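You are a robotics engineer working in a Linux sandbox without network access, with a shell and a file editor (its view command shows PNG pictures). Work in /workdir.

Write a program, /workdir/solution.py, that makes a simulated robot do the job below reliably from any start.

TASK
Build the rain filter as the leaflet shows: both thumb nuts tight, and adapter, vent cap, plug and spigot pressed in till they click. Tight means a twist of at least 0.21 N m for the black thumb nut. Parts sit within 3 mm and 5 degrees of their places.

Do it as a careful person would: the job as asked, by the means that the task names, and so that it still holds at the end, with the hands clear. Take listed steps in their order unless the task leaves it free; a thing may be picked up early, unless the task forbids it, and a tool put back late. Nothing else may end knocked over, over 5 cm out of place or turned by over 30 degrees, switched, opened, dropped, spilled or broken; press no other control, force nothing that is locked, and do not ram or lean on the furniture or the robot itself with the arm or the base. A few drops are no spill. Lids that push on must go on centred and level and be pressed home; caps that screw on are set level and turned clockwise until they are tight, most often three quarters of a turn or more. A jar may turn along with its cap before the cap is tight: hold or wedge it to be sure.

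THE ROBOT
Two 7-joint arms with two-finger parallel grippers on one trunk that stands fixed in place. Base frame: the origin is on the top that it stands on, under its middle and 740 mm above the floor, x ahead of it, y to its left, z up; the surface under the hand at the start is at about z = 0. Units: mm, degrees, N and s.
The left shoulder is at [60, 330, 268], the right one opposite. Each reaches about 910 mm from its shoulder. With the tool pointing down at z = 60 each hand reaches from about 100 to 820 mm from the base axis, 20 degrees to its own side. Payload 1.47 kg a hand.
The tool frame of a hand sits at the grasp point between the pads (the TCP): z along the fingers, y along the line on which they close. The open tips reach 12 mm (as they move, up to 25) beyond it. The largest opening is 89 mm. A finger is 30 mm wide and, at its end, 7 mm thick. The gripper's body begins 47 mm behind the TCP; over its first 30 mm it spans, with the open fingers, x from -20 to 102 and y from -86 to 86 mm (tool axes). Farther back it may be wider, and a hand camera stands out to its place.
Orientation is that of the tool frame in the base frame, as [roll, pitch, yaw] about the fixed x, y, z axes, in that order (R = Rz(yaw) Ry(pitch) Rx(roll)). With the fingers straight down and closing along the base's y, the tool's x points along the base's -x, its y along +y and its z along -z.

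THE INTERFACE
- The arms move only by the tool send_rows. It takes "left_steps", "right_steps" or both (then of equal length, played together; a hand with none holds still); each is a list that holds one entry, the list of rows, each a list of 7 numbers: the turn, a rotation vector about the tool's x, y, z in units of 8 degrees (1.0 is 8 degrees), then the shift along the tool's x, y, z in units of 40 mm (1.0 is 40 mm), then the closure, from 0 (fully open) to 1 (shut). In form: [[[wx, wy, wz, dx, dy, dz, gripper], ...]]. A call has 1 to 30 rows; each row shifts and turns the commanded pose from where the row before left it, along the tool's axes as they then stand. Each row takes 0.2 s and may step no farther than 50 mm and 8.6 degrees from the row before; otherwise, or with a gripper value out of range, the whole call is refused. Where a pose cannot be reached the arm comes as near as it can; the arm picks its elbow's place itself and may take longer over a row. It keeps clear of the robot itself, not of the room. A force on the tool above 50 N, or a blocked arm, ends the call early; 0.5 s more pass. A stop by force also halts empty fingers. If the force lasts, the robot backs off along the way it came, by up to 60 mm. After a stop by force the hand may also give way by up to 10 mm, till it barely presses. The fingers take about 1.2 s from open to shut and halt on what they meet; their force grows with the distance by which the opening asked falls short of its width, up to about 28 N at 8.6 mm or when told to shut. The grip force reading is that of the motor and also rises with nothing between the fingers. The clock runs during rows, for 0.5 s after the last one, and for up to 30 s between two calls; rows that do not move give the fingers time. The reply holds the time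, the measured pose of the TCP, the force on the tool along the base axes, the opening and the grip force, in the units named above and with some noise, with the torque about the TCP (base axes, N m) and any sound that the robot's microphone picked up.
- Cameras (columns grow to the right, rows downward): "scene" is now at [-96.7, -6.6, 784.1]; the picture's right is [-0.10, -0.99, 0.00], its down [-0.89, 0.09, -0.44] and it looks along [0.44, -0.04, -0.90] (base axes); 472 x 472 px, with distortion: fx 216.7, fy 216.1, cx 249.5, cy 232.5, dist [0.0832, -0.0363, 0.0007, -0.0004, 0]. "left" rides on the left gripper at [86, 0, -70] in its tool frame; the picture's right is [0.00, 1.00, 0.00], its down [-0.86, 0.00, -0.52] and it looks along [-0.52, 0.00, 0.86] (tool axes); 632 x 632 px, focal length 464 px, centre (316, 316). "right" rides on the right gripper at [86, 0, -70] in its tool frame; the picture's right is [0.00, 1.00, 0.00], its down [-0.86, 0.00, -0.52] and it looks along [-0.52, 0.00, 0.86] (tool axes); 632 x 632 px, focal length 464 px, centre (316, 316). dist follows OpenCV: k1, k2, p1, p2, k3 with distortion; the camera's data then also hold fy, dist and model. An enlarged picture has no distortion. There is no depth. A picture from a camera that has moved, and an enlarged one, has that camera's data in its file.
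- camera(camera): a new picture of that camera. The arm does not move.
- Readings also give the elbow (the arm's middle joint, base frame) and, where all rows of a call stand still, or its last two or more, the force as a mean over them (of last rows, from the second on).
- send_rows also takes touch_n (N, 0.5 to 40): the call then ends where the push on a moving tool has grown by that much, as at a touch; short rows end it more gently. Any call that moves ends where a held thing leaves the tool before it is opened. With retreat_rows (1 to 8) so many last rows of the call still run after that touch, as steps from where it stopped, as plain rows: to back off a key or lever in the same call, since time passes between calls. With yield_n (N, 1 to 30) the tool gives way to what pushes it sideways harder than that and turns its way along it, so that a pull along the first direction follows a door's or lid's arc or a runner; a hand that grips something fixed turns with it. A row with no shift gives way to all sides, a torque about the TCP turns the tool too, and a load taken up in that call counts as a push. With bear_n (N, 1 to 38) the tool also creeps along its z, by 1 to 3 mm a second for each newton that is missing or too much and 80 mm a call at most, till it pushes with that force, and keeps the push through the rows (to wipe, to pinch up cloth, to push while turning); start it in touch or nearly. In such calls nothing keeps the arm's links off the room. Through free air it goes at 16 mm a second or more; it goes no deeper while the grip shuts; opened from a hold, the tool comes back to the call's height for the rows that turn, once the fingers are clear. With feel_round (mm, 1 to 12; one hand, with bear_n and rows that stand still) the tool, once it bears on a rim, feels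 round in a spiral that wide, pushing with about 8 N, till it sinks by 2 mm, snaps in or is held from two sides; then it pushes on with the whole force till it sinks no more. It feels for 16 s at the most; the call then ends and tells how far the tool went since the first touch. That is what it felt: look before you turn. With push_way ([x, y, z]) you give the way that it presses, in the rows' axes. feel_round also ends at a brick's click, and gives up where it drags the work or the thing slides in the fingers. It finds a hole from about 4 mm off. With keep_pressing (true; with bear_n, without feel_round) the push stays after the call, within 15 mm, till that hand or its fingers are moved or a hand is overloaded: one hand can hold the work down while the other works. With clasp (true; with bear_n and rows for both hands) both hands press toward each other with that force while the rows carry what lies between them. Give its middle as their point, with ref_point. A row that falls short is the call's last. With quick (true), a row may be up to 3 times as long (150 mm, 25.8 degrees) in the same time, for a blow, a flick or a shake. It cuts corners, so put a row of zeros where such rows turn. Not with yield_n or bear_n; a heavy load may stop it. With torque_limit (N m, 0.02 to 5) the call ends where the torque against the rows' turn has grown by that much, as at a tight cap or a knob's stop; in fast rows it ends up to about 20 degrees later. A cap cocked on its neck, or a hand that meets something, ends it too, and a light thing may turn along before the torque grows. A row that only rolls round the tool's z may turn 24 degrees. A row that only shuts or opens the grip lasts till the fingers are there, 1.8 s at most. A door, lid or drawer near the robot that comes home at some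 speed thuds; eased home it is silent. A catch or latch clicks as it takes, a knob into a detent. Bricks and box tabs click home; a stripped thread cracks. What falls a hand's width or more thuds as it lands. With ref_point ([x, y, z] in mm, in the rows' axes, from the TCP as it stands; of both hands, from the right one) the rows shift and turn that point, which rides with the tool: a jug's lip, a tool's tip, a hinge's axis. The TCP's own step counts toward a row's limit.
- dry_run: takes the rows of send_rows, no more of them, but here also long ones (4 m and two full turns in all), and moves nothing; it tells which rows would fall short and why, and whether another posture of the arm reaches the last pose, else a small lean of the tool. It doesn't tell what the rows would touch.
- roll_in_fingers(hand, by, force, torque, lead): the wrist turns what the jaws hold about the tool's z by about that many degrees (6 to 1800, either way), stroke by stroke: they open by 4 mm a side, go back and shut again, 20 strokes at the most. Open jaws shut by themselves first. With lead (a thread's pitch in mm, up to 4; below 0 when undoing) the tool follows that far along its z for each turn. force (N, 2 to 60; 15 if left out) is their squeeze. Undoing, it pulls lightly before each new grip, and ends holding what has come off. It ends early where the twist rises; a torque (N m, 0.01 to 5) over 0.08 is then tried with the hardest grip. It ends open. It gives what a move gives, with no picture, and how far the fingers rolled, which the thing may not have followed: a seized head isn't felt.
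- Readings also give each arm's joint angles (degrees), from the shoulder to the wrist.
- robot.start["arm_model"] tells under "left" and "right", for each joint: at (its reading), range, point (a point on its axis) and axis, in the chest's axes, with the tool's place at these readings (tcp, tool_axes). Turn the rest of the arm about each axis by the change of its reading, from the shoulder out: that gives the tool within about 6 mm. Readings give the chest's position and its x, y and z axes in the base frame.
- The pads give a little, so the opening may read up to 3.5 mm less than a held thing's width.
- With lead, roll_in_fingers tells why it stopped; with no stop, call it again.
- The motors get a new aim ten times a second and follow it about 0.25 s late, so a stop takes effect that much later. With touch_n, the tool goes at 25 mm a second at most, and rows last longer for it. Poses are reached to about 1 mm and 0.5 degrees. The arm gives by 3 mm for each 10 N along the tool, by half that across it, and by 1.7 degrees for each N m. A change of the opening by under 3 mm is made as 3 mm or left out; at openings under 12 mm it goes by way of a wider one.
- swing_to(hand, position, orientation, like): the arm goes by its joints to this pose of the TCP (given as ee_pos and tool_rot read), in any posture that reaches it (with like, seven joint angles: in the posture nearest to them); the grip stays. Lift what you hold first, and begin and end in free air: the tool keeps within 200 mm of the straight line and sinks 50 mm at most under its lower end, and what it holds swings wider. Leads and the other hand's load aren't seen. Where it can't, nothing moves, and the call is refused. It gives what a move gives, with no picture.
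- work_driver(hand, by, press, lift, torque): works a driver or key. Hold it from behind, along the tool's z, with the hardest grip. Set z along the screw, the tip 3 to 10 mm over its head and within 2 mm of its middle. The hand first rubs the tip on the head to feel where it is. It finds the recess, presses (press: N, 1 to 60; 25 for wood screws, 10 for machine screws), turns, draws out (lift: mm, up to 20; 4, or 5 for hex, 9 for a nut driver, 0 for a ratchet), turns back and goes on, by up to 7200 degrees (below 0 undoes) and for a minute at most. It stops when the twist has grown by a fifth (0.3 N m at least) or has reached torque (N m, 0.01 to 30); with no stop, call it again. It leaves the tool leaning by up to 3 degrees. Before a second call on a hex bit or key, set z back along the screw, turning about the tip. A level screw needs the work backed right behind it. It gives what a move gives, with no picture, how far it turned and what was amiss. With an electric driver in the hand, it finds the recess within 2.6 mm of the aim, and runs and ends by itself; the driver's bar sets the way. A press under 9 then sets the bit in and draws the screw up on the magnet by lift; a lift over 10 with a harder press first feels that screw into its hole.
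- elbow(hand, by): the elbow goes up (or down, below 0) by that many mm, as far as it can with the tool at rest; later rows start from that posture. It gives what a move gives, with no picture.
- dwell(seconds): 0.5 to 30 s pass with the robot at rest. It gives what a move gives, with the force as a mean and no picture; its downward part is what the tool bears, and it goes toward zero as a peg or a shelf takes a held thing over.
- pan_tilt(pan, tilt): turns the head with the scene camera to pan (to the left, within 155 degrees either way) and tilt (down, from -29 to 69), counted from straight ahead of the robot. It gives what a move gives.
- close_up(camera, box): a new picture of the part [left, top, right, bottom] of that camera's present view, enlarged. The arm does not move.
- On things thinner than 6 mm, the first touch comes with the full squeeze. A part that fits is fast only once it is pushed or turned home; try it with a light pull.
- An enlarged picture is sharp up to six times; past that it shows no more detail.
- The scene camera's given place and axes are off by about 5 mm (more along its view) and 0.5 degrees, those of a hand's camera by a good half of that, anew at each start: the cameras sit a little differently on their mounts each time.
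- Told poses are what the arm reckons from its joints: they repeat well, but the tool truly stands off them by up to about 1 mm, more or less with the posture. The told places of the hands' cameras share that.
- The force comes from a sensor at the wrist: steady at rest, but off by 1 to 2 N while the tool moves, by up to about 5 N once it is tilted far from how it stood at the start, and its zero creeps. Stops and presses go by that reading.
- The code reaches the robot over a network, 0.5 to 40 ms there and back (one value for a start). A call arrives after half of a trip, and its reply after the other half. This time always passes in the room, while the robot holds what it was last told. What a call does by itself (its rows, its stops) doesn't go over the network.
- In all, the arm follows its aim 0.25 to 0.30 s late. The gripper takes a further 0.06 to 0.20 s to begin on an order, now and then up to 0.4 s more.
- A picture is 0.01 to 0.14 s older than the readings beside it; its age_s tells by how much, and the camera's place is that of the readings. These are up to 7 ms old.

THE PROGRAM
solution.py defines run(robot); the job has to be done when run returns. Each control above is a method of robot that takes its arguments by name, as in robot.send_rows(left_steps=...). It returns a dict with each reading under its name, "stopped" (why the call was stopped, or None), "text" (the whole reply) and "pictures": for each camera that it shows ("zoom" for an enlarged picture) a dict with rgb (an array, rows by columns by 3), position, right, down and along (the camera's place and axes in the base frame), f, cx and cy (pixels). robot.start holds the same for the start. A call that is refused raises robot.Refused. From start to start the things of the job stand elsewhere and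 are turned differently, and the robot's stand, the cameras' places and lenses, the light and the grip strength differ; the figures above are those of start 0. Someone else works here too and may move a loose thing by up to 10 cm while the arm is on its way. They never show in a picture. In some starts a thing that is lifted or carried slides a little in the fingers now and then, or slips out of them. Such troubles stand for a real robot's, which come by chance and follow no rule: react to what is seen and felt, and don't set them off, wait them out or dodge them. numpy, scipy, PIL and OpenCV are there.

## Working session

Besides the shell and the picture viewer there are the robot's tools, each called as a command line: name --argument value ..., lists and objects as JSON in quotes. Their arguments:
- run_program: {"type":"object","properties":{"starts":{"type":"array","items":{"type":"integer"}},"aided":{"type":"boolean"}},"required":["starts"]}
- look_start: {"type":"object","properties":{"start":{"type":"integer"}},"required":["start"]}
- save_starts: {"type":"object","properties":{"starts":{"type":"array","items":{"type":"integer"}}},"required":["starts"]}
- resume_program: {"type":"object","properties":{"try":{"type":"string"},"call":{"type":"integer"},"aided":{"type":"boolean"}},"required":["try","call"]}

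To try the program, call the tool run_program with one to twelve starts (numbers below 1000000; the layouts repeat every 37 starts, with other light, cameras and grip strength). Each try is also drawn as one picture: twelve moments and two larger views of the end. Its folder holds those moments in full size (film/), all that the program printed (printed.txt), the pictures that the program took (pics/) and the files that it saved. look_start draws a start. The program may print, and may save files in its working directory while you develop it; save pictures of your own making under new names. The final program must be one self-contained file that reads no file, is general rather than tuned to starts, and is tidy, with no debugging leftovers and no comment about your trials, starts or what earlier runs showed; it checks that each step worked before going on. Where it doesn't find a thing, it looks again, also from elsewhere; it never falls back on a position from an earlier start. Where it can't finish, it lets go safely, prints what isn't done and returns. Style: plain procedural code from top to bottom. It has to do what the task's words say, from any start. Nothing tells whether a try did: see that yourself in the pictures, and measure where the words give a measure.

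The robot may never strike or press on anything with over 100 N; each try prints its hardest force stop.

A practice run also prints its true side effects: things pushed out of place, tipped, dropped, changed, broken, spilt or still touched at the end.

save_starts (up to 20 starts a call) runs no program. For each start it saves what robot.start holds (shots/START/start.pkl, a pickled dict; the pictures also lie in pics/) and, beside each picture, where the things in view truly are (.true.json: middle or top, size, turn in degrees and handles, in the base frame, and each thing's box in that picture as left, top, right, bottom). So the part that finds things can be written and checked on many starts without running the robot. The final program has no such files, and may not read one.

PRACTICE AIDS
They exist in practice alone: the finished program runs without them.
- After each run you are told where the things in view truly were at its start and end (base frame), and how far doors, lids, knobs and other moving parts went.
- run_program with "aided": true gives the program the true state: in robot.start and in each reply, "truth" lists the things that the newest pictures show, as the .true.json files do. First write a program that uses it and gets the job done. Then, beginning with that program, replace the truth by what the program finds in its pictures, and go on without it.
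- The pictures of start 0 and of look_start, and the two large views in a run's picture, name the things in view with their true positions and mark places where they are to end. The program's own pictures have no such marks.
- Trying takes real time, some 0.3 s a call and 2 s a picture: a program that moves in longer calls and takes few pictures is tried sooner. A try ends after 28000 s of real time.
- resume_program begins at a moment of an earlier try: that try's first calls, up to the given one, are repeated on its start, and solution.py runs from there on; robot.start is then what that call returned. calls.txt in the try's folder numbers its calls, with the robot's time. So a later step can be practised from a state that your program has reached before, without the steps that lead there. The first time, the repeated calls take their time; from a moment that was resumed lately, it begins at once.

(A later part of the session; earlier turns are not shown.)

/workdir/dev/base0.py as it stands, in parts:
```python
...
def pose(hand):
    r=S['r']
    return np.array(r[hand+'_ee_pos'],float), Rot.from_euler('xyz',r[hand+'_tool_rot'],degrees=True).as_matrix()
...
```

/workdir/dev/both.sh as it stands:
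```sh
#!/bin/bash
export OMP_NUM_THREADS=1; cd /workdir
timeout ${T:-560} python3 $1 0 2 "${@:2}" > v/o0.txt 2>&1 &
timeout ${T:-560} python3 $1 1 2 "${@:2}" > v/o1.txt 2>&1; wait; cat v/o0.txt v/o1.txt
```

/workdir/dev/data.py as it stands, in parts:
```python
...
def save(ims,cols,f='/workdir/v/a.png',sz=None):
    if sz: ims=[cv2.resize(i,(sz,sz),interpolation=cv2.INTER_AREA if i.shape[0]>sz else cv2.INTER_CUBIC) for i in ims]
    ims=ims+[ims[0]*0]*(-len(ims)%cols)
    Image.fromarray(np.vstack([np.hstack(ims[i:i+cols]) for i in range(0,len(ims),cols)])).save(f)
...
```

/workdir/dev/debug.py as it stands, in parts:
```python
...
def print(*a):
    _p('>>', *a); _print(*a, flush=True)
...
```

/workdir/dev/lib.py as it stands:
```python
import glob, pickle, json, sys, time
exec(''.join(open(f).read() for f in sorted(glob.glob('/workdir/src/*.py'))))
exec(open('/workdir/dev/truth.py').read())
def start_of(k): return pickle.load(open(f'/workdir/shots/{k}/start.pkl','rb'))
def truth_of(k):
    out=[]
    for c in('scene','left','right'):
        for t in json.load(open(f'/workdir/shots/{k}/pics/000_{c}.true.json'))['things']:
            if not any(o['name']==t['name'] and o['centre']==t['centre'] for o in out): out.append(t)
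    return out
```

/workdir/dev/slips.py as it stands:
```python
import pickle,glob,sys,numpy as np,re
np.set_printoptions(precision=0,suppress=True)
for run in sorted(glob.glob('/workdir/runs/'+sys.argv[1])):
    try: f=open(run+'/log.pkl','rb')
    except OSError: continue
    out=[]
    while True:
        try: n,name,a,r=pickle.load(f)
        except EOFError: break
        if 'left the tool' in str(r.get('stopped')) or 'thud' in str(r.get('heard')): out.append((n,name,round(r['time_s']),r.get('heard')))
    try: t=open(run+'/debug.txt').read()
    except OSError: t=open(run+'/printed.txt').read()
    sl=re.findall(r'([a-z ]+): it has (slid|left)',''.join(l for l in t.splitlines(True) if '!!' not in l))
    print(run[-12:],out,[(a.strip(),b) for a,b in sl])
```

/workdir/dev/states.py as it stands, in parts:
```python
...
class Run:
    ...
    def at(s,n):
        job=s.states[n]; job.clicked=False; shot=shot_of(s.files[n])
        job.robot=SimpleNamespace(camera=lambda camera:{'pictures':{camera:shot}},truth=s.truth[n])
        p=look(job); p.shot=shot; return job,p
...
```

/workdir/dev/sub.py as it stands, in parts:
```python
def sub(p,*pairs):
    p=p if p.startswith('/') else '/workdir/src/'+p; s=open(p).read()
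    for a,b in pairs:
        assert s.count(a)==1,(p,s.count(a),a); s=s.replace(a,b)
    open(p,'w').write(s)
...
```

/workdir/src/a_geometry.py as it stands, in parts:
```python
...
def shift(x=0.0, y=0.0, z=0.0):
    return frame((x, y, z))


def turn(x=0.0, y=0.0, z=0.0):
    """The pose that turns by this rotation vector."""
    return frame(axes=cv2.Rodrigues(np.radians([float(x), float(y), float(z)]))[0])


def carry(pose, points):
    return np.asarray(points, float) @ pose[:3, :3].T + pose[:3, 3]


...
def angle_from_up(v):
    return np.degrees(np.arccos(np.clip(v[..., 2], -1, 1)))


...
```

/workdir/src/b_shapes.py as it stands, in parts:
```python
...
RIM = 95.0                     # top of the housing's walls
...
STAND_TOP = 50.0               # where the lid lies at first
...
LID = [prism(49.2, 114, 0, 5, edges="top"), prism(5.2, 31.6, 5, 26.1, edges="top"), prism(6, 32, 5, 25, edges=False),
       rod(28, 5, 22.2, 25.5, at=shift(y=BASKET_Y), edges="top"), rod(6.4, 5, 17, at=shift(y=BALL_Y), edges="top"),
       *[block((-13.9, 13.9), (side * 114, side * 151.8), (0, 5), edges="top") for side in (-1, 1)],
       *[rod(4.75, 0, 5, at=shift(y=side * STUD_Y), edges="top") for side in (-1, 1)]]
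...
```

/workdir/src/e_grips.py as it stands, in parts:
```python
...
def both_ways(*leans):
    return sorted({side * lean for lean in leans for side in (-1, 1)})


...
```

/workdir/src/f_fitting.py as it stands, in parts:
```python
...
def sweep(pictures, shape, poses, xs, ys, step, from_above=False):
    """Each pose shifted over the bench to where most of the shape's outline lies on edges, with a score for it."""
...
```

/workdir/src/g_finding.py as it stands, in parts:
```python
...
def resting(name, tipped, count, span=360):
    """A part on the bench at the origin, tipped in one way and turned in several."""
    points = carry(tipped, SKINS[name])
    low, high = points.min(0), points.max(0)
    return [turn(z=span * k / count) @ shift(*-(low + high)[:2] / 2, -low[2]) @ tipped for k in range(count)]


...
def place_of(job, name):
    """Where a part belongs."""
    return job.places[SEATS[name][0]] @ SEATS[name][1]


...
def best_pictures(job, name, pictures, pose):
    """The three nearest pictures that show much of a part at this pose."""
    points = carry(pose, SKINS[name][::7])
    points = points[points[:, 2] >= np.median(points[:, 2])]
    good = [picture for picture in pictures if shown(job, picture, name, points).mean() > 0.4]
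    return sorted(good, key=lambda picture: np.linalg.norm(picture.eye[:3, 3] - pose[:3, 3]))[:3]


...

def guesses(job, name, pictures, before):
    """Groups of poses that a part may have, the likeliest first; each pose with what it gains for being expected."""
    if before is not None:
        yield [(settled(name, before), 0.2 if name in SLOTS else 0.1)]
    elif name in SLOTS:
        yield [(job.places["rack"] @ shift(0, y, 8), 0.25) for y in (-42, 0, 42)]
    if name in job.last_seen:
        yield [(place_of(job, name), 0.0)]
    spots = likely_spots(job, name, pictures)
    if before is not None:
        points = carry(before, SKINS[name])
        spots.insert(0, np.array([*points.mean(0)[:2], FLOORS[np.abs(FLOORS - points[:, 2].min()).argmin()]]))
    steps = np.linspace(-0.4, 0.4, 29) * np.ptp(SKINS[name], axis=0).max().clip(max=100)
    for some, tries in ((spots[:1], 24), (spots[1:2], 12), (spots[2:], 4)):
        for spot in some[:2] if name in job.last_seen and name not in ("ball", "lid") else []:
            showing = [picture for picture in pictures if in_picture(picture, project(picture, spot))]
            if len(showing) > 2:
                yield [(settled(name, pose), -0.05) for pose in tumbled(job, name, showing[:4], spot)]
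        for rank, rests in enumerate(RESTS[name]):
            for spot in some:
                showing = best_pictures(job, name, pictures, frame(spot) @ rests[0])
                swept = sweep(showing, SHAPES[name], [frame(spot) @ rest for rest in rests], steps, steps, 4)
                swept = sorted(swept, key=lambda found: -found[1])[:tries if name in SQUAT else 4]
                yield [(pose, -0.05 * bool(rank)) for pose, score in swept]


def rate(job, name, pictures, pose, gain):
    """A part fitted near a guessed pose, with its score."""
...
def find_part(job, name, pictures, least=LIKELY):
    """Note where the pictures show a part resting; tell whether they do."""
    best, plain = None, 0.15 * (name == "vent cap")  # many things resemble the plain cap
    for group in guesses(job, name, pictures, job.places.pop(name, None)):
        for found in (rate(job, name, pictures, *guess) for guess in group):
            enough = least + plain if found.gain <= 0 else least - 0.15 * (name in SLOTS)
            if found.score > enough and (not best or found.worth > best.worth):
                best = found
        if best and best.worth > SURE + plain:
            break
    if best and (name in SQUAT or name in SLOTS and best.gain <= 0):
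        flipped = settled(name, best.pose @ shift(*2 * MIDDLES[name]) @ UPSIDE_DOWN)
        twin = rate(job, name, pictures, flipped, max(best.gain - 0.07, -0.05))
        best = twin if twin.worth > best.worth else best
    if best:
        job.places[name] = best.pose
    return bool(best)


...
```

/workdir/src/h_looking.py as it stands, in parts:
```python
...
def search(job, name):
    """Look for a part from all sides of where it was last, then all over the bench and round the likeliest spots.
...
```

```bash
cd /workdir && export OMP_NUM_THREADS=1; python3 dev/calls.py 034_start117 219 226 lid | cut -c1-260;  python3 dev/calls.py 034_start124 257 266 lid | cut -c1-260; grep -h -A14 "MOUNT lid" runs/03[134]*/debug.txt | grep "seat" | awk '{print $4,$5,$6}' | sort | tr '\n' ' '
```

```text
219 304 l 9r [ 0.   0.  -0.1] [ 0.2 -0.3 24.8] g34 {'touch_n': 5.0} | [ 389.7 -159.3   81.3] F [-0.3 -0.2  0.2] T [0.02, -0.07, 0.03] w 34.1 0.1   ([390.0, -160.0, 64.0], 0, -90)
220 306 l 1r [0. 0. 0.] [0. 0. 0.] g3  | [ 389.7 -159.3   81.3] F [-0.2 -0.1  0.2] T [-0.16, -0.12, 0.03] w 12.0 21.2   ([390.0, -160.0, 64.0], 0, -89)
221 camera ([390.0, -160.0, 64.0], 0, -89)
222 308 l 5r [-0. -0. -0.] [ -0.2   0.1 -70. ] g3  | [ 390.2 -158.9  151.8] F [-0.3  0.  -0.1] T [0.0, -0.06, 0.0] w 4.0 0.0  stopped in row 5 (left hand): the held thing left the tool; the commanded pose is now the measured one ([393.0, -157.0, 64.0], 0, -89)
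223 309 l 5r [0. 0. 0.] [0. 0. 0.] g3  | [ 390.2 -158.8  151.7] F [-0.2  0.  -0.1] T [0.01, -0.05, 0.0] w 4.0 0.0   ([393.0, -157.0, 64.0], 0, -89)
224 312 l swing_to  | [ 427.7 -123.2  233.7] F [-0.1 -0.1 -0.2] T [0.0, -0.05, 0.02] w 4.0 0.1   ([393.0, -157.0, 64.0], 0, -89)
225 314 l 1r [0. 0. 0.] [0. 0. 0.] g89  | [ 427.7 -123.3  233.6] F [-0.2 -0.1 -0.2] T [-0.01, -0.06, 0.03] w 88.4 0.1   ([393.0, -157.0, 64.0], 0, -89)
226 camera ([393.0, -157.0, 64.0], 0, -89)
257 333 l 9r [-0.   0.2  0.2] [-0.1 -0.3 25. ] g34 {'touch_n': 5.0} | [389.9  39.7  81.3] F [0.  0.1 0.1] T [-0.03, -0.01, 0.01] w 33.9 0.0   ([390.0, 40.0, 64.0], 0, -90)
258 334 l 1r [0. 0. 0.] [0. 0. 0.] g3  | [389.8  39.7  81.4] F [-0.2 -0.1  0.3] T [-0.15, 0.03, -0.04] w 12.0 21.2   ([390.0, 40.0, 64.0], 0, -90)
259 camera ([390.0, 40.0, 64.0], 0, -90)
260 336 l 5r [-0.  0.  0.] [  0.6   0.  -70. ] g3  | [389.5  39.9 152. ] F [-0.1 -0.2 -1. ] T [0.03, -0.03, 0.01] w 12.0 21.1   ([389.0, 40.0, 134.0], 0, -90)
261 337 l swing_to  | [259.6  39.5 172.2] F [-0.3  0.   0.3] T [0.0, -0.04, 0.01] w 3.9 0.1  stopped (left hand): the held thing left the tool; the commanded pose is now the measured one ([293.0, 39.0, 109.0], 0, -88)
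262 339 l 5r [0. 0. 0.] [0. 0. 0.] g3  | [259.8  39.5 172.2] F [-0.3  0.   0.4] T [-0.01, -0.03, 0.01] w 3.9 0.0   ([293.0, 39.0, 109.0], 0, -88)
263 341 l swing_to  | [296.   78.4 234.6] F [0.  0.3 0.5] T [-0.03, -0.04, 0.01] w 3.9 0.0   ([293.0, 39.0, 109.0], 0, -88)
264 343 l 1r [0. 0. 0.] [0. 0. 0.] g89  | [295.6  78.4 234.5] F [-0.2  0.1  0.4] T [0.0, -0.05, 0.01] w 88.5 0.0   ([293.0, 39.0, 109.0], 0, -88)
265 camera ([293.0, 39.0, 109.0], 0, -88)
266 345 l swing_to  | [188.1  41.7 229.6] F [-0.1  0.   0.2] T [-0.02, 0.0, 0.02] w 88.5 0.1   ([293.0, 39.0, 109.0], 0, -88)
[0.0, 0.33] at [0.59] at [259.7 [0.64] at [ [0.65] at [259.8 [0.65] at [260. [0.66] at [ [0.66] at [259.5 [0.68] at [260.3 [0.69] at [260. [0.71] at [ [0.71] at [259.2 [0.72] at [259.4 [0.72] at [259.6 [0.73] at [ [0.73] at [260.2 [0.73] at [261.2 [0.74] at [ [0.74] at [259.8 [0.74] at [259.9 [0.76] at [260. [0.7] at [259.6 [0.7] at [259.6 [0.7] at [260.1 
```

```bash
cd /workdir && cat > dev/holdstats.py <<'E'
import glob,re,sys,collections,numpy as np
H=collections.defaultdict(list); S=collections.defaultdict(list)
for f in sorted(sum((glob.glob(f'/workdir/runs/{g}/debug.txt') for g in sys.argv[1:]),[])):
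    part=None
    for l in open(f):
        if m:=re.search('== MOUNT (.*)',l): part=m[1]
        if m:=re.search(r'plan ([a-z ]+) (left|right) lean',l): held=m[1]
        if m:=re.search(r'\[(\d+) .*hold ([\d.]+)/([\d.]+).*err \[(.*)\] tilt (\d+)/(\d+)',l): H[held].append((float(m[3]),f.split('/')[-2][-12:],m[1],np.linalg.norm(np.array(m[4].split(),float)).round(1).item(),int(m[5])-int(m[6])))
        if m:=re.search(r'\[(\d+) .*seat \[(.*?)\].*?(err \[(.*)\])',l): S[part].append((eval('['+m[2]+']')[-1],f.split('/')[-2][-12:],m[1],np.linalg.norm(np.array(m[4].split(),float)).round(1).item()))
for D in (H,S):
    for k,v in D.items():
        v.sort(); print(k,len(v),'pct',np.percentile([x[0] for x in v],[5,25,50]).round(2),*v[:7])
    print()
E
python3 dev/holdstats.py '028*' '030*' '031*' '033*' '034*'
```

```text
Traceback (most recent call last):
  File "/workdir/dev/holdstats.py", line 9, in <module>
    if m:=re.search(r'\[(\d+) .*seat \[(.*?)\].*?(err \[(.*)\])',l): S[part].append((eval('['+m[2]+']')[-1],f.split('/')[-2][-12:],m[1],np.linalg.norm(np.array(m[4].split(),float)).round(1).item()))
                                                                                     ~~~~^^^^^^^^^^^^^^
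  File "<string>", line 1
    [0.7 0.5 0.2]
     ^^^^^^^
SyntaxError: invalid syntax. Perhaps you forgot a comma?
```

```bash
cd /workdir && sed -i "s/eval('\['+m\[2\]+'\]')\[-1\]/float(m[2].replace(',',' ').split()[-1])/" dev/holdstats.py && python3 dev/holdstats.py '028*' '030*' '031*' '033*' '034*' | sed "s/_start/_/g; s/'//g"
```

```text
basket 52 pct [0.64 0.68 0.7 ] (0.6, 034_123, 90, 0.9, 0) (0.63, 031_90, 83, 1.0, 0) (0.63, 031_99, 93, 0.9, 0) (0.64, 031_82, 96, 0.8, 0) (0.64, 031_99, 90, 0.8, 0) (0.65, 031_74, 89, 0.4, 0) (0.65, 034_123, 88, 1.0, 0)
ball 52 pct [0.57 0.64 0.68] (0.51, 031_75, 133, 0.7, 0) (0.56, 034_123, 129, 0.5, -11) (0.56, 034_124, 113, 0.9, 0) (0.57, 031_74, 122, 0.8, 0) (0.57, 033_112, 124, 2.9, 20) (0.58, 031_82, 131, 1.0, -8) (0.6, 031_107, 123, 0.4, 0)
weir plate 52 pct [0.51 0.57 0.62] (0.5, 031_107, 149, 1.5, 0) (0.5, 031_107, 151, 1.0, 0) (0.51, 033_112, 149, 0.3, 0) (0.51, 034_122, 136, 1.0, -1) (0.52, 031_74, 155, 0.8, -1) (0.52, 033_112, 147, 0.7, 0) (0.53, 031_99, 145, 0.5, -1)
coarse screen 50 pct [0.5  0.58 0.6 ] (0.49, 031_99, 194, 0.4, -1) (0.5, 031_74, 185, 1.6, -1) (0.5, 031_90, 180, 0.4, 0) (0.5, 031_99, 191, 0.5, 0) (0.54, 031_107, 178, 0.2, 0) (0.54, 031_90, 182, 0.6, 0) (0.54, 034_123, 175, 0.5, 0)
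fine screen 53 pct [0.55 0.63 0.67] (0.53, 031_74, 214, 0.4, 0) (0.54, 031_99, 212, 0.4, -1) (0.55, 031_74, 212, 0.6, 0) (0.55, 034_121, 205, 0.4, 0) (0.56, 034_120, 222, 0.9, -1) (0.57, 034_120, 220, 0.7, -1) (0.57, 034_121, 207, 0.7, 0)
lid 46 pct [0.56 0.62 0.65] (0.56, 031_107, 231, 0.5, 0) (0.56, 031_90, 239, 1.0, 0) (0.56, 031_90, 241, 0.9, 0) (0.57, 031_107, 227, 0.9, 0) (0.58, 031_99, 240, 0.8, 0) (0.6, 031_74, 245, 0.3, -1) (0.61, 031_108, 236, 1.4, 0)
first nut 50 pct [0.41 0.46 0.5 ] (0.4, 031_107, 253, 1.2, 0) (0.41, 031_107, 251, 0.3, -1) (0.41, 031_99, 270, 0.7, -1) (0.42, 031_99, 266, 0.7, -1) (0.43, 031_75, 323, 0.7, 0) (0.43, 031_75, 325, 0.6, 0) (0.43, 033_112, 265, 0.3, 0)
second nut 52 pct [0.4  0.46 0.5 ] (0.38, 031_107, 378, 0.5, -1) (0.39, 031_107, 380, 0.4, -1) (0.39, 031_107, 413, 0.4, -1) (0.41, 031_107, 409, 0.7, -1) (0.42, 031_99, 359, 0.5, -1) (0.43, 031_99, 361, 0.6, 0) (0.43, 033_112, 350, 0.3, 0)
adapter 74 pct [0.16 0.39 0.44] (0.15, 034_118, 453, 18.8, -64) (0.15, 034_118, 486, 22.2, -90) (0.16, 034_118, 458, 19.6, -68) (0.16, 034_118, 488, 22.2, -89) (0.16, 034_124, 1465, 0.2, -1) (0.17, 034_118, 475, 21.4, -90) (0.17, 034_118, 477, 21.3, -90)
vent cap 44 pct [0.48 0.56 0.6 ] (0.47, 031_107, 536, 0.9, 0) (0.47, 031_99, 528, 0.8, 0) (0.48, 031_99, 526, 0.4, 0) (0.51, 031_90, 514, 0.3, 0) (0.52, 031_74, 516, 0.6, 0) (0.53, 031_107, 534, 0.7, 0) (0.53, 031_75, 532, 0.7, 0)
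plug 54 pct [0.48 0.53 0.57] (0.44, 031_107, 596, 2.4, 0) (0.44, 031_107, 597, 2.2, 0) (0.47, 031_99, 576, 1.0, 0) (0.48, 034_114, 509, 1.0, 0) (0.5, 031_75, 592, 0.5, -1) (0.5, 031_99, 572, 1.2, 0) (0.5, 034_114, 512, 1.0, 0)
spigot 54 pct [0.26 0.44 0.58] (0.21, 031_75, 652, 4.2, 4) (0.24, 031_75, 650, 3.9, 4) (0.25, 033_112, 569, 3.6, 2) (0.26, 033_112, 571, 3.4, 2) (0.34, 031_107, 622, 1.7, -1) (0.35, 031_107, 625, 1.7, -1) (0.39, 031_110, 563, 3.0, 0)

basket 40 pct [0.1  0.28 0.6 ] (0.1, 028_52, 104, 1.6) (0.1, 028_55, 93, 0.8) (0.1, 028_59, 101, 1.1) (0.1, 028_60, 94, 0.9) (0.1, 028_65, 98, 1.7) (0.1, 028_66, 104, 1.2) (0.1, 028_68, 86, 2.3)
ball 40 pct [0.   0.   0.74] (0.0, 028_50, 127, 2.5) (0.0, 028_51, 127, 0.5) (0.0, 028_52, 138, 0.2) (0.0, 028_54, 135, 1.7) (0.0, 028_55, 132, 0.9) (0.0, 028_59, 140, 0.3) (0.0, 028_60, 132, 1.2)
weir plate 39 pct [0.19 0.25 0.52] (0.1, 028_51, 152, 0.8) (0.1, 028_66, 172, 0.2) (0.2, 028_50, 158, 1.8) (0.2, 028_52, 171, 1.2) (0.2, 028_54, 167, 1.0) (0.2, 028_55, 166, 0.2) (0.2, 028_59, 166, 0.8)
coarse screen 39 pct [0.1  0.3  0.69] (0.0, 028_59, 195, 0.6) (0.1, 028_54, 194, 1.1) (0.1, 028_55, 201, 1.0) (0.1, 028_60, 195, 0.5) (0.1, 028_65, 187, 1.4) (0.1, 028_67, 186, 0.3) (0.2, 028_52, 206, 1.3)
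fine screen 39 pct [0.1  0.2  0.85] (0.0, 028_50, 223, 2.3) (0.1, 028_55, 234, 0.9) (0.1, 028_60, 224, 0.1) (0.1, 028_61, 203, 0.9) (0.1, 028_68, 194, 0.8) (0.1, 030_109, 209, 0.4) (0.2, 028_51, 209, 0.6)
lid 39 pct [0.1  0.36 0.65] (0.1, 028_52, 263, 1.9) (0.1, 028_59, 249, 0.9) (0.1, 028_66, 254, 0.9) (0.1, 028_67, 236, 0.7) (0.2, 028_65, 274, 1.0) (0.2, 030_106, 237, 1.0) (0.3, 028_51, 234, 1.4)
first nut 78 pct [0.1  0.22 0.4 ] (0.0, 030_106, 268, 0.8) (0.1, 028_50, 272, 1.1) (0.1, 028_51, 264, 0.7) (0.1, 028_52, 289, 0.5) (0.1, 028_61, 326, 0.9) (0.1, 028_66, 281, 0.7) (0.1, 028_66, 347, 0.2)
second nut 78 pct [0.1 0.2 0.5] (0.0, 028_66, 437, 0.4) (0.1, 028_51, 416, 0.9) (0.1, 028_52, 385, 0.9) (0.1, 028_55, 438, 0.9) (0.1, 028_59, 372, 0.5) (0.1, 028_59, 427, 0.3) (0.1, 028_61, 364, 0.8)
adapter 14 pct [0.1  0.3  0.34] (0.1, 028_51, 455, 0.8) (0.1, 028_54, 482, 1.3) (0.1, 028_67, 490, 0.8) (0.3, 028_59, 473, 0.4) (0.3, 034_117, 596, 24.9) (0.32, 034_117, 516, 24.9) (0.33, 034_117, 493, 24.9)
vent cap 2 pct [0.89 0.89 0.9 ] (0.89, 034_116, 562, 0.5) (0.9, 031_95, 596, 0.6)
```

```bash
cd /workdir && python3 dev/holdstats.py '031*' '033*' '034_start11[3-69]' '034_start12[0-3]' | sed "s/_start/_/g; s/'//g" | grep -v "^$" | awk 'NR==9 || NR>12'; python3 dev/slips.py '03[1-4]*'
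```

```text
adapter 44 pct [0.39 0.42 0.45] (0.36, 034_121, 433, 0.5, -1) (0.37, 034_121, 431, 0.5, 0) (0.39, 031_74, 476, 0.7, 0) (0.39, 034_116, 495, 0.7, 0) (0.4, 031_74, 478, 0.4, -1) (0.41, 031_110, 448, 0.5, 1) (0.41, 034_123, 437, 0.7, 0)
basket 23 pct [0.55 0.6  0.62] (0.54, 034_123, 99, 1.4) (0.55, 033_112, 96, 1.5) (0.57, 034_113, 97, 1.0) (0.59, 031_75, 101, 0.5) (0.59, 031_90, 91, 0.6) (0.6, 031_82, 104, 0.1) (0.6, 031_95, 100, 1.7)
ball 23 pct [0.68 0.74 0.77] (0.53, 031_99, 131, 1.6) (0.68, 033_112, 133, 1.2) (0.69, 034_123, 138, 0.9) (0.7, 034_122, 113, 1.3) (0.73, 031_74, 131, 0.1) (0.74, 031_75, 142, 1.1) (0.75, 031_93, 132, 0.6)
weir plate 22 pct [0.46 0.5  0.56] (0.45, 034_113, 155, 1.0) (0.46, 031_99, 174, 1.0) (0.46, 033_112, 157, 0.3) (0.49, 031_107, 161, 0.3) (0.49, 031_75, 178, 0.4) (0.5, 031_77, 151, 1.0) (0.52, 034_121, 157, 0.1)
coarse screen 22 pct [0.65 0.69 0.74] (0.6, 031_107, 186, 0.6) (0.65, 034_123, 188, 0.5) (0.68, 031_75, 213, 0.8) (0.69, 033_112, 184, 0.4) (0.69, 034_115, 196, 0.4) (0.69, 034_116, 194, 1.0) (0.7, 031_74, 195, 0.1)
fine screen 22 pct [0.78 0.85 0.87] (0.78, 031_90, 224, 0.8) (0.78, 034_121, 213, 0.3) (0.79, 034_116, 227, 0.1) (0.82, 031_77, 211, 0.2) (0.84, 031_82, 229, 0.1) (0.85, 031_110, 214, 0.9) (0.85, 031_74, 228, 0.9)
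lid 22 pct [0.64 0.66 0.7 ] (0.59, 031_90, 250, 0.9) (0.64, 031_107, 236, 1.5) (0.65, 031_108, 243, 1.5) (0.65, 034_121, 238, 1.1) (0.66, 031_99, 248, 1.3) (0.66, 034_120, 260, 2.2) (0.68, 031_74, 253, 0.8)
first nut 44 pct [0.37 0.4  0.44] (0.32, 031_90, 338, 0.7) (0.34, 031_74, 350, 0.3) (0.37, 034_116, 294, 0.6) (0.38, 033_112, 331, 0.5) (0.39, 031_75, 332, 1.1) (0.39, 031_75, 389, 1.0) (0.39, 031_82, 350, 0.5)
second nut 44 pct [0.45 0.5  0.52] (0.38, 031_107, 420, 0.8) (0.43, 031_95, 425, 0.9) (0.45, 031_99, 371, 0.8) (0.46, 034_116, 408, 1.0) (0.47, 031_108, 416, 0.5) (0.48, 031_77, 359, 0.9) (0.48, 033_112, 424, 0.2)
adapter 5 pct [0.55 0.58 0.59] (0.54, 031_95, 524, 0.7) (0.58, 031_90, 475, 0.5) (0.59, 034_120, 475, 1.0) (0.6, 033_111, 469, 0.7) (0.62, 034_119, 485, 1.0)
vent cap 2 pct [0.89 0.89 0.9 ] (0.89, 034_116, 562, 0.5) (0.9, 031_95, 596, 0.6)
031_start101 [] []
031_start107 [(344, 'send_rows', 538, None)] []
031_start108 [] []
031_start110 [] []
/031_start74 [] []
/031_start75 [] []
/031_start77 [] []
/031_start82 [] []
/031_start90 [(493, 'send_rows', 720, None), (625, 'send_rows', 920, None)] [('spigot', 'left')]
/031_start93 [(155, 'send_rows', 223, None)] []
/031_start95 [(254, 'send_rows', 342, None), (548, 'send_rows', 840, None)] [('fine screen', 'slid'), ('lid', 'slid')]
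/031_start99 [] []
/032_start72 [] [('fine screen', 'slid')]
033_start111 [] []
033_start112 [] [('fine screen', 'slid')]
034_start113 [] []
034_start114 [] []
034_start115 [] []
034_start116 [] []
034_start117 [(222, 'send_rows', 308, None)] []
034_start118 [] []
034_start119 [(505, 'send_rows', 766, None)] []
034_start120 [(498, 'send_rows', 722, None)] []
034_start121 [] []
034_start122 [(246, 'send_rows', 328, None)] []
034_start123 [] []
034_start124 [(201, 'send_rows', 261, None), (261, 'swing_to', 337, None)] []
```

```bash
cd /workdir && cat dev/t64.py; cat dev/data.py | head -60; cat dev/truth.py
```

```text
exec(open('/workdir/dev/states.py').read())
R=Run(sys.argv[1]); name=sys.argv[2]; lo,hi,at=map(int,sys.argv[3:6]); ns=[n for n in R.states if isinstance(n,int) and lo<=n<=hi]; print(ns)
ims=[]
pose=job_at(R,at).places[name]
for n in ns[:6]:
    job,p=R.at(n); u,v=project(p,carry(pose,MIDDLES[name])).astype(int); r=int(float(sys.argv[6])*p.f/np.linalg.norm(p.eye[:3,3]-pose[:3,3]))
    im=draw(p,[placed(SHAPES[name],pose),placed(SHAPES['rack'],job.places['rack'])],k=3); im=np.pad(im,((1500,1500),(1500,1500),(0,0)))
    ims.append(im[1500+3*(v-r):1500+3*(v+r),1500+3*(u-r):1500+3*(u+r)])
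save(ims,3,sz=440)
exec(open('/workdir/dev/lib.py').read())
from PIL import Image
import os
def read_log(run):
    out=[]
    with open(f'/workdir/runs/{run}/log.pkl','rb') as f:
        while True:
            try: out.append(pickle.load(f))
            except EOFError: return out
def shot_of(f):
    j=json.load(open(f[:-4]+'.json')); j['rgb']=np.array(Image.open(f).convert('RGB')); return j
def pose_of(r,h): return frame(r[h+'_ee_pos'],Rotation.from_euler('xyz',r[h+'_tool_rot'],degrees=True).as_matrix())
NOM=frame((86,0,-70),turn(y=-31)[:3,:3]@turn(z=90)[:3,:3])
def load_run(run):
    log=read_log(run); fs=sorted(f for f in glob.glob(f'/workdir/runs/{run}/pics/*.png') if not os.path.basename(f).startswith('000'))
    st=log[0][3]; told={h:inverse(pose_of(st,h))@camera_pose(json.load(open(f'/workdir/runs/{run}/pics/000_{h}.json'))) for h in HANDS}
    shots=[];now=st;T={}
    for n,name,a,r in log:
        for t in r.get('truth',[]): T.setdefault((t['name'],tuple(np.round(np.array(t['centre'])/8))if 'nut' in t['name'] else 0),t)
        if name=='camera':
            f=fs[len(shots)]; h=a['camera']; s=shot_of(f); s.update(file=f,hand=h,opening=now[h+'_grip_width'],tool=pose_of(now,h),ctool=camera_pose(s)@inverse(NOM),truth=r.get('truth'),n=n,now=now); shots.append(s)
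        elif 'time_s' in r and 'left_ee_pos' in r: now=r
    return SimpleNamespace(start=st,told=told,shots=shots,things=list(T.values()),log=log,run=run)
def pic_of(s,mount):
    p=picture_from(s,s['tool'],mount,s['opening']); p.shot=s; return p
def draw(p,shapes,hiders=[],step=2,k=1,gam=0.7,crop=None):
    im=cv2.resize((255*(p.shot['rgb']/255.)**gam).astype(np.uint8),None,fx=k,fy=k,interpolation=cv2.INTER_CUBIC)
    for i,sh in enumerate(shapes):
        P,t=visible_outline(p,sh,hiders)
        for u,v in (project(p,P)+0.5)*k-0.5: cv2.circle(im,(int(round(u)),int(round(v))),1 if k>2 else 0,[(255,0,255),(0,255,255),(255,255,0)][i%3],-1)
    return im
def save(ims,cols,f='/workdir/v/a.png',sz=None):
    if sz: ims=[cv2.resize(i,(sz,sz),interpolation=cv2.INTER_AREA if i.shape[0]>sz else cv2.INTER_CUBIC) for i in ims]
    ims=ims+[ims[0]*0]*(-len(ims)%cols)
    Image.fromarray(np.vstack([np.hstack(ims[i:i+cols]) for i in range(0,len(ims),cols)])).save(f)
SURVEYS=[f'014_start{k}' for k in(3,7,14,16,19,25,27,29,31,34,4,13)]
def fingers_of(p): return placed(finger_shape(p.opening),p.tool)
def pic_of(s,mount,arms=None):
    rob=[]
    if arms:
        for h in HANDS: rob+=[ball(r,frame(p)) for r,p,l in zip(arms[h]['ball_radius'],link_balls(arms[h],s['now'][h+'_joint angles'])[0],arms[h]['ball_link']) if l<4]
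    p=picture_from(s,s['tool']@mount,placed(finger_shape(s['opening']),s['tool'])+rob); p.shot=s; p.tool=s['tool']; p.opening=s['opening']; return p
def err(n,a,b):
    c=np.array([0,0,MID.get(n,0)]); d=carry(a,c)-carry(b,c); t=np.degrees(np.arccos(np.clip(a[:3,2]@b[:3,2],-1,1)))
    y=heading((inverse(b)@a)[:3,0]); y=(y+90)%180-90 if n in('adapter',*SLOTS,'lid','housing','leaflet') else 0
    return f'd={np.round(d,1)} tilt={0 if n=="ball" else t:.0f} yaw={y:.1f}'
TRUE={'weir plate':'weir plate','coarse screen':'coarse screen','fine screen':'fine screen','leaf basket':'basket','float ball':'ball','filter lid':'lid',
 'downspout adapter':'adapter','vent cap':'vent cap','drain plug':'plug','hose spigot':'spigot','filter leaflet':'leaflet','black thumb nut':'first nut'}
MID={'basket':36,'ball':0,'lid':13.5,'adapter':21.5,'vent cap':9.5,'plug':4.5,'spigot':14,'first nut':8,'second nut':8,'weir plate':36,'coarse screen':36,'fine screen':36}
def true_places(things):
    P={}
    for t in things:
        n=TRUE.get(t['name'])
        if not n: continue
        if n=='first nut' and n in P: n='second nut'
        c=np.array(t['centre'],float)
        if n=='leaflet': P[n]=shift(c[0],c[1])@turn(z=t['yaw']+90)@shift(-96.5); continue
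        R=turn(z=t['yaw'])@turn(x=t['tilt'])@turn(z=90)
        if n=='ball': R=np.eye(4)
        P[n]=frame(c)@R@shift(z=-MID[n])
        if t['tilt']==0 and n not in('ball',): P[n][2,3]=t['foot_top_z'][0]
    return P
def true_fixtures(P):
    H=shift(260,round(P['lid'][1,3]))
    return {'housing':H,'stand':H@shift(130),'rack':H@shift(105,260),'board':H@shift(45,-268),'neighbours':H,'verge':H}
def goals(H):
    L=H@shift(z=RIM)
    G={'basket':(H@shift(0,BASKET_Y,FLOOR),-85*UP),'ball':(H@shift(0,BALL_Y,50.5),-75*UP)}
    for n,y in SLOTS.items(): G[n]=(H@shift(0,y,FLOOR),-85*UP)
    G['lid']=(L,-35*UP)
    G['first nut']=(L@shift(0,STUD_Y,3),-35*UP); G['second nut']=(L@shift(0,-STUD_Y,3),-35*UP)
    G['adapter']=(L@shift(0,BASKET_Y,3),-35*UP); G['vent cap']=(L@shift(0,BALL_Y,3),-35*UP)
    for n,p in PORTS.items(): G[n]=(H@p,np.array([25.,0,0]))
    return G
def heading(v): return np.degrees(np.arctan2(v[1], v[0]))
def lean_of(grip): return round(float(np.degrees(np.arccos(np.clip(-grip.pose[2,2],-1,1)))))
```

```bash
cd /workdir && cat > dev/t70.py <<'E'
exec(open('/workdir/dev/states.py').read())
ims=[]
for run,lo,hi in (('034_start117',224,236),('034_start124',263,275)):
    R=Run(run); ns=[n for n in R.states if isinstance(n,int) and lo<=n<=hi]; print(ns)
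    for n in ns: job,p=R.at(n); ims.append(p.shot['rgb'])
save(ims,4,sz=400)
E
OMP_NUM_THREADS=1 python3 dev/t70.py; grep -A30 "MOUNT lid" runs/031_start95/debug.txt | head -40
```

```text
[226, 229, 232, 235]
[265, 268, 271, 274]
[233 310s] == MOUNT lid
[233 310s]   plan lid left lean 0 span 12 open 34 cost 3.2 staged False 0.1s
[244 330s]   find lid n=1 0.75 0.3s at [ 389.8 -110.    63.3] err [-0.2  0.  -0.7] tilt 0/0
[246 332s]   find lid n=2 0.77 0.8s at [ 389.8 -110.    63.3] err [-0.2  0.  -0.7] tilt 0/0
[251 339s]   feel short -0.1 F [ 0.3 -0.1  0. ] 
[254 342s]   !! take: the hand was stopped: stopped in row 5 (left hand): the held thing left the tool; the commanded pose is now the measured one
[254 342s] >> lid: the hand was stopped: stopped in row 5 (left hand): the held thing left the tool; the commanded pose is now the measured one
[255 343s]   search lid
[268 358s]   find lid n=4 0.67 17.0s at [ 387.4 -108.2   63.7] err [-0.6  0.8 -0.3] tilt 0/0
[268 358s]   plan lid right lean 0 span 12 open 34 cost 3.4 staged False 0.3s
[278 395s]   find lid n=1 0.77 0.3s at [ 387.5 -109.1   63.5] err [-0.5 -0.1 -0.5] tilt 0/0
[281 397s]   find lid n=2 0.78 0.7s at [ 387.6 -109.1   63.5] err [-0.4 -0.1 -0.5] tilt 0/0
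[286 404s]   feel short 0.5 F [0.  0.3 0.3] 
[289 407s]   took w=11.9 at [ 386.8 -108.8  133.4] err [-0.2 -0.8  0.4] tilt 0/0
[291 408s]   !! check_hold: it has slid in the fingers
[291 408s]   !! put: it has slid in the fingers
[291 408s] >> lid: it has slid in the fingers
[293 410s]   hold 0.62/0.62 at [ 259.8 -110.4  153.3] err [-0.2 -0.4 -0.7] tilt 0/0
[293 410s]   housing 0.43 [ 259.9 -110.4   -0. ] -0.06
[295 412s]   hold 0.61/0.61 at [ 259.6 -111.1  135.8] err [-0.4 -0.1 -0.2] tilt 0/0
[295 412s]   housing 0.54 [ 260.  -110.6   -0. ] -0.06
[300 420s]   feel short 3.4 F [0.1 0.6 0.2] 
[303 423s]   housing 0.68 [ 260.  -110.7   -0. ] -0.08
[303 423s]   seat [0.68] at [ 260.  -110.8  108.3] err [-0.   0.2 -0.7] tilt 0/0
[303 423s] == MOUNT first nut
[303 423s]   plan first nut right lean 0 span 29.4 open 51 cost 3.7 staged False 0.3s
[307 428s]   find first nut n=1 0.65 0.1s at [ 344.6 -465.8    8. ] err [-0.4  1.2  0. ] tilt 0/0
[309 429s]   find first nut n=2 0.62 0.3s at [ 344.7 -466.     8. ] err [-0.3  1.  -0. ] tilt 0/0
[314 436s]   feel short -0.2 F [0.  0.3 0.2] 
[317 439s]   took w=30.0 at [ 346.  -466.    78.7] err [-0.   1.  -0.3] tilt 0/0
[321 443s]   hold 0.49/0.50 at [260.5  27.4 150.5] err [-0.5 -0.6  0.5] tilt 0/0
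```

View /workdir/v/a.png

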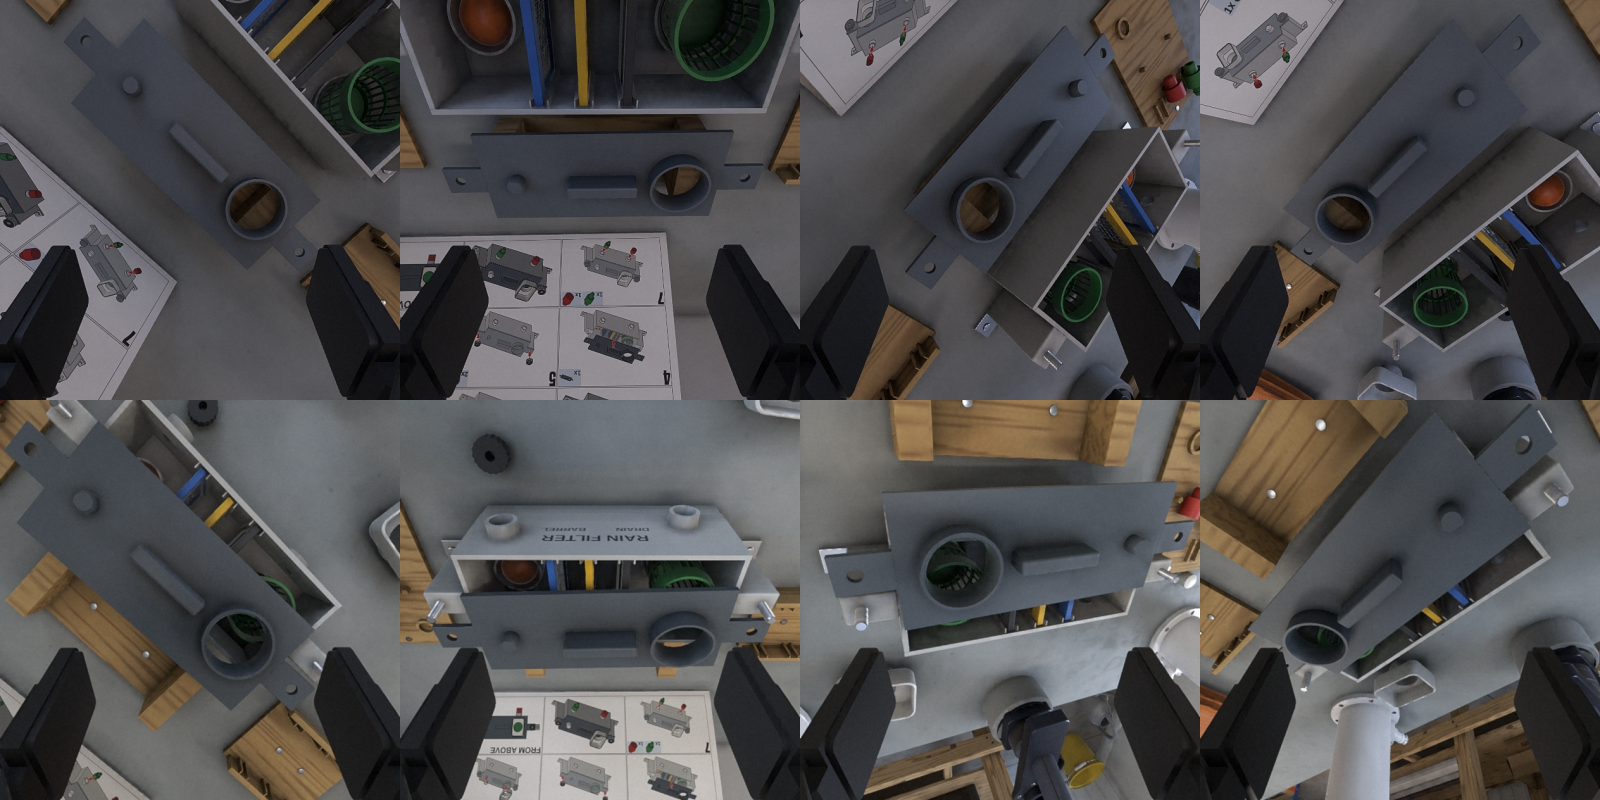

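```bash
cd /workdir && grep -H -A4 "DROP lid" runs/*/debug.txt | cut -c1-200 | head -60; cat dev/sub.py; cp -r src dev/keep/src_ctx12_start
```

```text
runs/029_start72/debug.txt:[869 1665s] DROP lid from [ 271.5 -161.2  139.1]
runs/029_start72/debug.txt-[872 1670s]   !! put: forced drop
runs/029_start72/debug.txt-[872 1670s] >> lid: forced drop
runs/029_start72/debug.txt-[873 1671s]   search lid
runs/029_start72/debug.txt-[886 1686s]   find lid n=4 0.70 12.3s at [ 183.1 -149.4   52.9] err [-102.9   12.6  -56.1] tilt 133/0
def sub(p,*pairs):
    p=p if p.startswith('/') else '/workdir/src/'+p; s=open(p).read()
    for a,b in pairs:
        assert s.count(a)==1,(p,s.count(a),a); s=s.replace(a,b)
    open(p,'w').write(s)
def between(p,a,b,new):
    p=p if p.startswith('/') else '/workdir/src/'+p; s=open(p).read()
    i=s.index(a); j=s.index(b,i) if b else len(s); open(p,'w').write(s[:i]+new+s[j:])
```

```bash
cd /workdir && cat > /tmp/e1.py <<'E'
exec(open('/workdir/dev/sub.py').read())
sub('g_finding.py',
('''def guesses(job, name, pictures, before):
''','''def fallen_lid(job, pictures):
    """Groups of poses for a lid that has fallen on or beside its stand or the housing, level or tipped sideways."""
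    for tips in ((0,), both_ways(8, 16, 24, 32), both_ways(40, 48, 56, 64, 72, 80)):
        for floor in (STAND_TOP, RIM, 0):
            poses = [job.places["housing"] @ shift(65, 0, floor) @ turn(z=angle) @ resting("lid", turn(y=tip), 1)[0]
                     for tip in tips for angle in range(-18, 19, 3)]
            swept = sweep(pictures, LID, poses, np.arange(-170, 171, 5), np.arange(-50, 51, 5), 12, from_above=True)
            yield [(pose, 0.0) for pose, score in sorted(swept, key=lambda found: -found[1])[:4]]


def guesses(job, name, pictures, before):
'''),
('''    if name in job.last_seen:
        yield [(place_of(job, name), 0.0)]
''','''    if name == "lid":
        yield from fallen_lid(job, best_pictures(job, name, pictures, job.places["stand"] @ shift(-65, 0, RIM)))
    elif name in job.last_seen:
        yield [(place_of(job, name), 0.0)]
'''),
('''    best, plain = None, 0.15 * (name == "vent cap")  # many things resemble the plain cap
''','''    best, plain = None, 0.15 * (name in ("lid", "vent cap"))  # many things resemble these
'''))
E
python3 /tmp/e1.py; cat > dev/t71.py <<'E'
exec(open('/workdir/dev/states.py').read())
cases=[('034_start117',224,236),('034_start124',263,275),('031_start95',256,269),('029_start72',874,887),('034_start117',237,268),('034_start124',276,303)]
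cases=[(a,int(b),int(c)) for a,b,c in (x.split(':') for x in sys.argv[3:])] or cases
for run,lo,hi in cases[int(sys.argv[1])::int(sys.argv[2])]:
    R=Run(run); ns=[n for n in R.states if isinstance(n,int) and lo<=n<=hi]
    pics=[R.at(n)[1] for n in ns]; job=R.at(ns[-1])[0]; job.chance=np.random.default_rng(0)
    T=[t for n in ns for t in R.truth[n] if 'lid' in t['name']][-1]
    print(run,ns,T['centre'],T['tilt'],T['yaw']); t=time.time()
    for g in fallen_lid(job,best_pictures(job,'lid',pics,job.places["stand"] @ shift(-65, 0, RIM))):
        rs=[rate(job,'lid',pics,*x) for x in g]
        print('  ',f'{time.time()-t:.0f}s',*[f"{r.score:.2f}{carry(r.pose,[0,0,13.5]).round().astype(int).tolist()}t{angle_from_up(r.pose[:3,2]):.0f}" for r in rs],flush=True)
        if max(r.score for r in rs)>0.6 and '-' not in os.environ.get('ALL',''): break
E
ALL=- dev/both.sh dev/t71.py
```

```text
034_start117 [226, 229, 232, 235] [393.0, -157.0, 64.0] 0 -89.0
   5s 0.75[392, -157, 63]t0 0.75[392, -157, 63]t0 0.30[380, -156, 64]t0 0.75[393, -157, 64]t0
   10s 0.21[360, -149, 108]t0 0.13[375, -174, 109]t0 0.24[356, -176, 108]t0 0.22[360, -154, 108]t0
   11s 0.00[395, -145, 14]t0 0.00[395, -145, 14]t0 0.00[395, -150, 14]t0 0.00[395, -140, 14]t0
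   21s 0.67[393, -157, 64]t0 0.68[393, -157, 64]t0 0.68[393, -157, 64]t0 0.70[392, -157, 63]t0
   32s -0.94[397, -165, 122]t16 -0.96[389, -174, 127]t24 -0.94[397, -169, 122]t16 -0.96[391, -191, 127]t24
   40s -3.01[390, -157, 38]t32 0.00[397, -150, 27]t16 -3.00[396, -156, 37]t32 -3.09[395, -151, 32]t24
   54s 0.15[411, -166, 92]t40 0.15[411, -172, 98]t56 0.15[408, -172, 96]t48 0.15[412, -172, 92]t40
   68s -0.89[392, -187, 137]t40 -0.93[355, -134, 145]t64 -0.93[392, -180, 137]t40 -0.94[370, -129, 143]t56
   81s -0.52[334, -157, 46]t66 -3.05[402, -157, 42]t40 -3.05[402, -157, 42]t40 0.28[328, -171, 54]t75
031_start95 [258, 261, 264, 268] [388.0, -109.0, 64.0] 0 -90.0
   5s 0.67[387, -108, 64]t0 0.67[387, -109, 64]t0 0.67[387, -108, 64]t0 0.29[377, -108, 64]t0
   11s 0.11[369, -119, 108]t0 0.12[376, -119, 108]t0 0.21[356, -90, 109]t0 -0.60[382, -120, 109]t0
   15s 0.05[487, -95, 13]t0 0.09[488, -85, 14]t0 0.00[380, -70, 13]t0 0.11[488, -80, 13]t0
   25s 0.61[387, -108, 64]t0 0.62[387, -109, 64]t0 0.61[387, -108, 64]t0 0.61[387, -108, 64]t0
   35s 0.19[352, -99, 122]t16 -0.80[383, -115, 115]t8 -0.99[385, -126, 121]t19 -0.98[383, -110, 122]t16
   44s -3.07[394, -109, 38]t38 -3.05[385, -106, 37]t32 -3.05[385, -106, 37]t32 0.00[390, -105, 32]t24
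   58s 0.10[428, -72, 98]t61 0.08[424, -71, 99]t58 -0.15[430, -65, 98]t56 0.15[418, -60, 96]t48
   72s -0.93[371, -111, 141]t48 -0.94[371, -111, 141]t48 -0.98[364, -113, 141]t48 -0.94[371, -111, 141]t48
   88s -0.47[333, -125, 51]t66 -3.01[397, -109, 42]t40 0.16[328, -117, 51]t72 -3.12[389, -109, 41]t37
034_start117 [238, 241, 245, 248, 251, 254, 257, 260, 267, 268] [393.0, -157.0, 64.0] 0 -89.0
   5s 0.76[392, -157, 64]t0 0.73[392, -157, 63]t0 0.76[392, -157, 64]t0 0.36[383, -156, 64]t0
   11s 0.39[261, -158, 109]t0 0.32[265, -158, 109]t0 0.25[256, -161, 108]t0 -0.63[390, -135, 109]t0
   12s 0.00[395, -150, 14]t0 0.00[395, -150, 14]t0 0.00[390, -150, 14]t0 0.00[390, -150, 14]t0
   22s 0.70[392, -157, 64]t0 0.70[392, -157, 64]t0 0.70[392, -157, 64]t0 0.70[392, -157, 64]t0
   33s -0.88[377, -144, 122]t16 -0.65[379, -143, 115]t8 0.38[257, -156, 122]t16 -0.89[377, -147, 122]t16
   41s 0.00[389, -160, 32]t24 -2.96[389, -160, 38]t32 0.00[395, -160, 32]t24 -2.96[389, -160, 38]t32
   54s 0.19[324, -209, 101]t80 0.19[324, -211, 101]t80 0.17[327, -209, 101]t80 0.18[319, -210, 101]t80
   65s 0.21[318, -200, 145]t83 0.08[318, -200, 146]t80 0.19[314, -200, 146]t80 -0.01[323, -202, 145]t82
   78s -0.52[329, -160, 51]t80 -3.04[381, -155, 46]t46 -0.40[323, -160, 51]t80 -3.05[377, -156, 42]t52
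034_start124 [265, 268, 271, 274] [293.0, 39.0, 109.0] 0 -88.0
   4s -0.91[230, 34, 63]t0 -0.34[284, 39, 63]t0 -0.21[285, 39, 63]t0 -0.71[295, 35, 64]t0
   10s 0.68[293, 39, 108]t0 0.68[293, 39, 108]t0 0.68[293, 39, 108]t0 0.68[293, 39, 108]t0
   11s 0.00[375, 65, 13]t0 0.00[385, 70, 13]t0 0.00[385, 70, 13]t0 0.00[380, 65, 13]t0
   22s -0.25[287, 44, 83]t20 0.16[292, 39, 88]t23 -0.79[275, 45, 89]t41 -0.12[289, 44, 83]t24
   33s 0.63[293, 39, 108]t0 0.63[293, 39, 108]t0 0.63[293, 39, 108]t0 0.25[296, 36, 115]t4
   43s 0.03[169, 39, 38]t32 -0.67[311, 56, 39]t36 -0.62[309, 65, 38]t32 -0.24[284, 40, 32]t27
   57s 0.17[332, 70, 100]t81 0.11[307, 40, 96]t48 0.29[225, 39, 100]t64 0.10[310, 39, 96]t48
   71s 0.26[240, 5, 141]t48 -0.31[312, 52, 136]t45 0.21[235, 16, 143]t56 0.22[239, 27, 141]t48
   85s 0.37[192, 40, 51]t72 0.29[199, 39, 51]t80 0.20[192, 41, 51]t72 -0.56[336, -10, 50]t75
029_start72 [876, 879, 882, 886] [286.0, -162.0, 109.0] 0 -88.0
   5s -0.40[274, -162, 63]t0 0.22[374, -176, 64]t0 -0.37[284, -161, 64]t3 -1.57[220, -176, 63]t6
   10s 0.78[286, -162, 108]t0 0.78[286, -162, 108]t0 0.35[296, -161, 108]t0 0.33[299, -160, 108]t0
   12s 0.00[385, -125, 13]t0 0.00[385, -135, 13]t0 0.00[385, -130, 13]t0 0.00[385, -135, 13]t0
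   22s -0.62[281, -157, 82]t24 -0.63[281, -162, 82]t24 -0.27[289, -162, 87]t32 -0.64[281, -158, 88]t16
   32s 0.73[286, -162, 108]t0 0.37[289, -162, 113]t3 0.37[287, -162, 113]t3 0.42[288, -162, 112]t2
   41s -0.66[266, -161, 27]t16 -0.64[266, -163, 26]t16 -0.65[271, -161, 32]t23 -2.70[360, -132, 37]t37
   54s -0.37[275, -160, 92]t40 0.23[326, -146, 101]t72 -0.34[276, -160, 91]t36 0.30[350, -152, 101]t72
   68s -0.50[361, -154, 141]t48 -0.27[333, -162, 146]t80 -0.86[360, -153, 146]t72 -0.51[361, -158, 141]t48
   81s 0.30[190, -164, 49]t75 0.31[191, -166, 54]t75 -0.74[335, -115, 52]t77 0.37[187, -160, 51]t72
034_start124 [277, 280, 283, 287, 290, 293, 296, 299, 302] [293.0, 39.0, 109.0] 0 -88.0
   5s -0.63[258, 50, 63]t0 0.16[370, 54, 63]t0 -0.57[249, 49, 63]t0 -1.74[281, 59, 64]t4
   10s 0.72[293, 39, 108]t0 0.72[293, 39, 108]t0 0.72[293, 39, 108]t0 0.30[305, 40, 108]t0
   11s 0.00[380, 15, 13]t0 0.00[380, 75, 13]t0 0.00[385, 10, 13]t0 0.00[380, 15, 13]t0
   22s -0.03[291, 41, 88]t32 -0.44[295, 46, 88]t30 -0.28[295, 41, 87]t30 0.16[394, 80, 77]t16
   33s 0.67[293, 39, 108]t0 0.63[293, 39, 108]t0 0.63[293, 39, 108]t0 0.43[294, 39, 110]t1
   42s -3.15[395, 52, 38]t32 -3.13[395, 45, 38]t32 -3.15[395, 52, 38]t32 0.00[379, 15, 20]t8
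   56s 0.06[290, 40, 93]t41 -0.00[290, 42, 92]t40 0.10[287, 41, 97]t50 0.08[288, 40, 96]t48
   69s -0.06[324, 3, 146]t85 -0.10[329, 5, 146]t80 0.35[242, 60, 146]t80 0.17[319, 71, 146]t80
   82s -0.33[221, 18, 51]t80 0.15[192, 67, 51]t80 -1.67[431, 13, 51]t80 -0.77[225, 17, 51]t72
```

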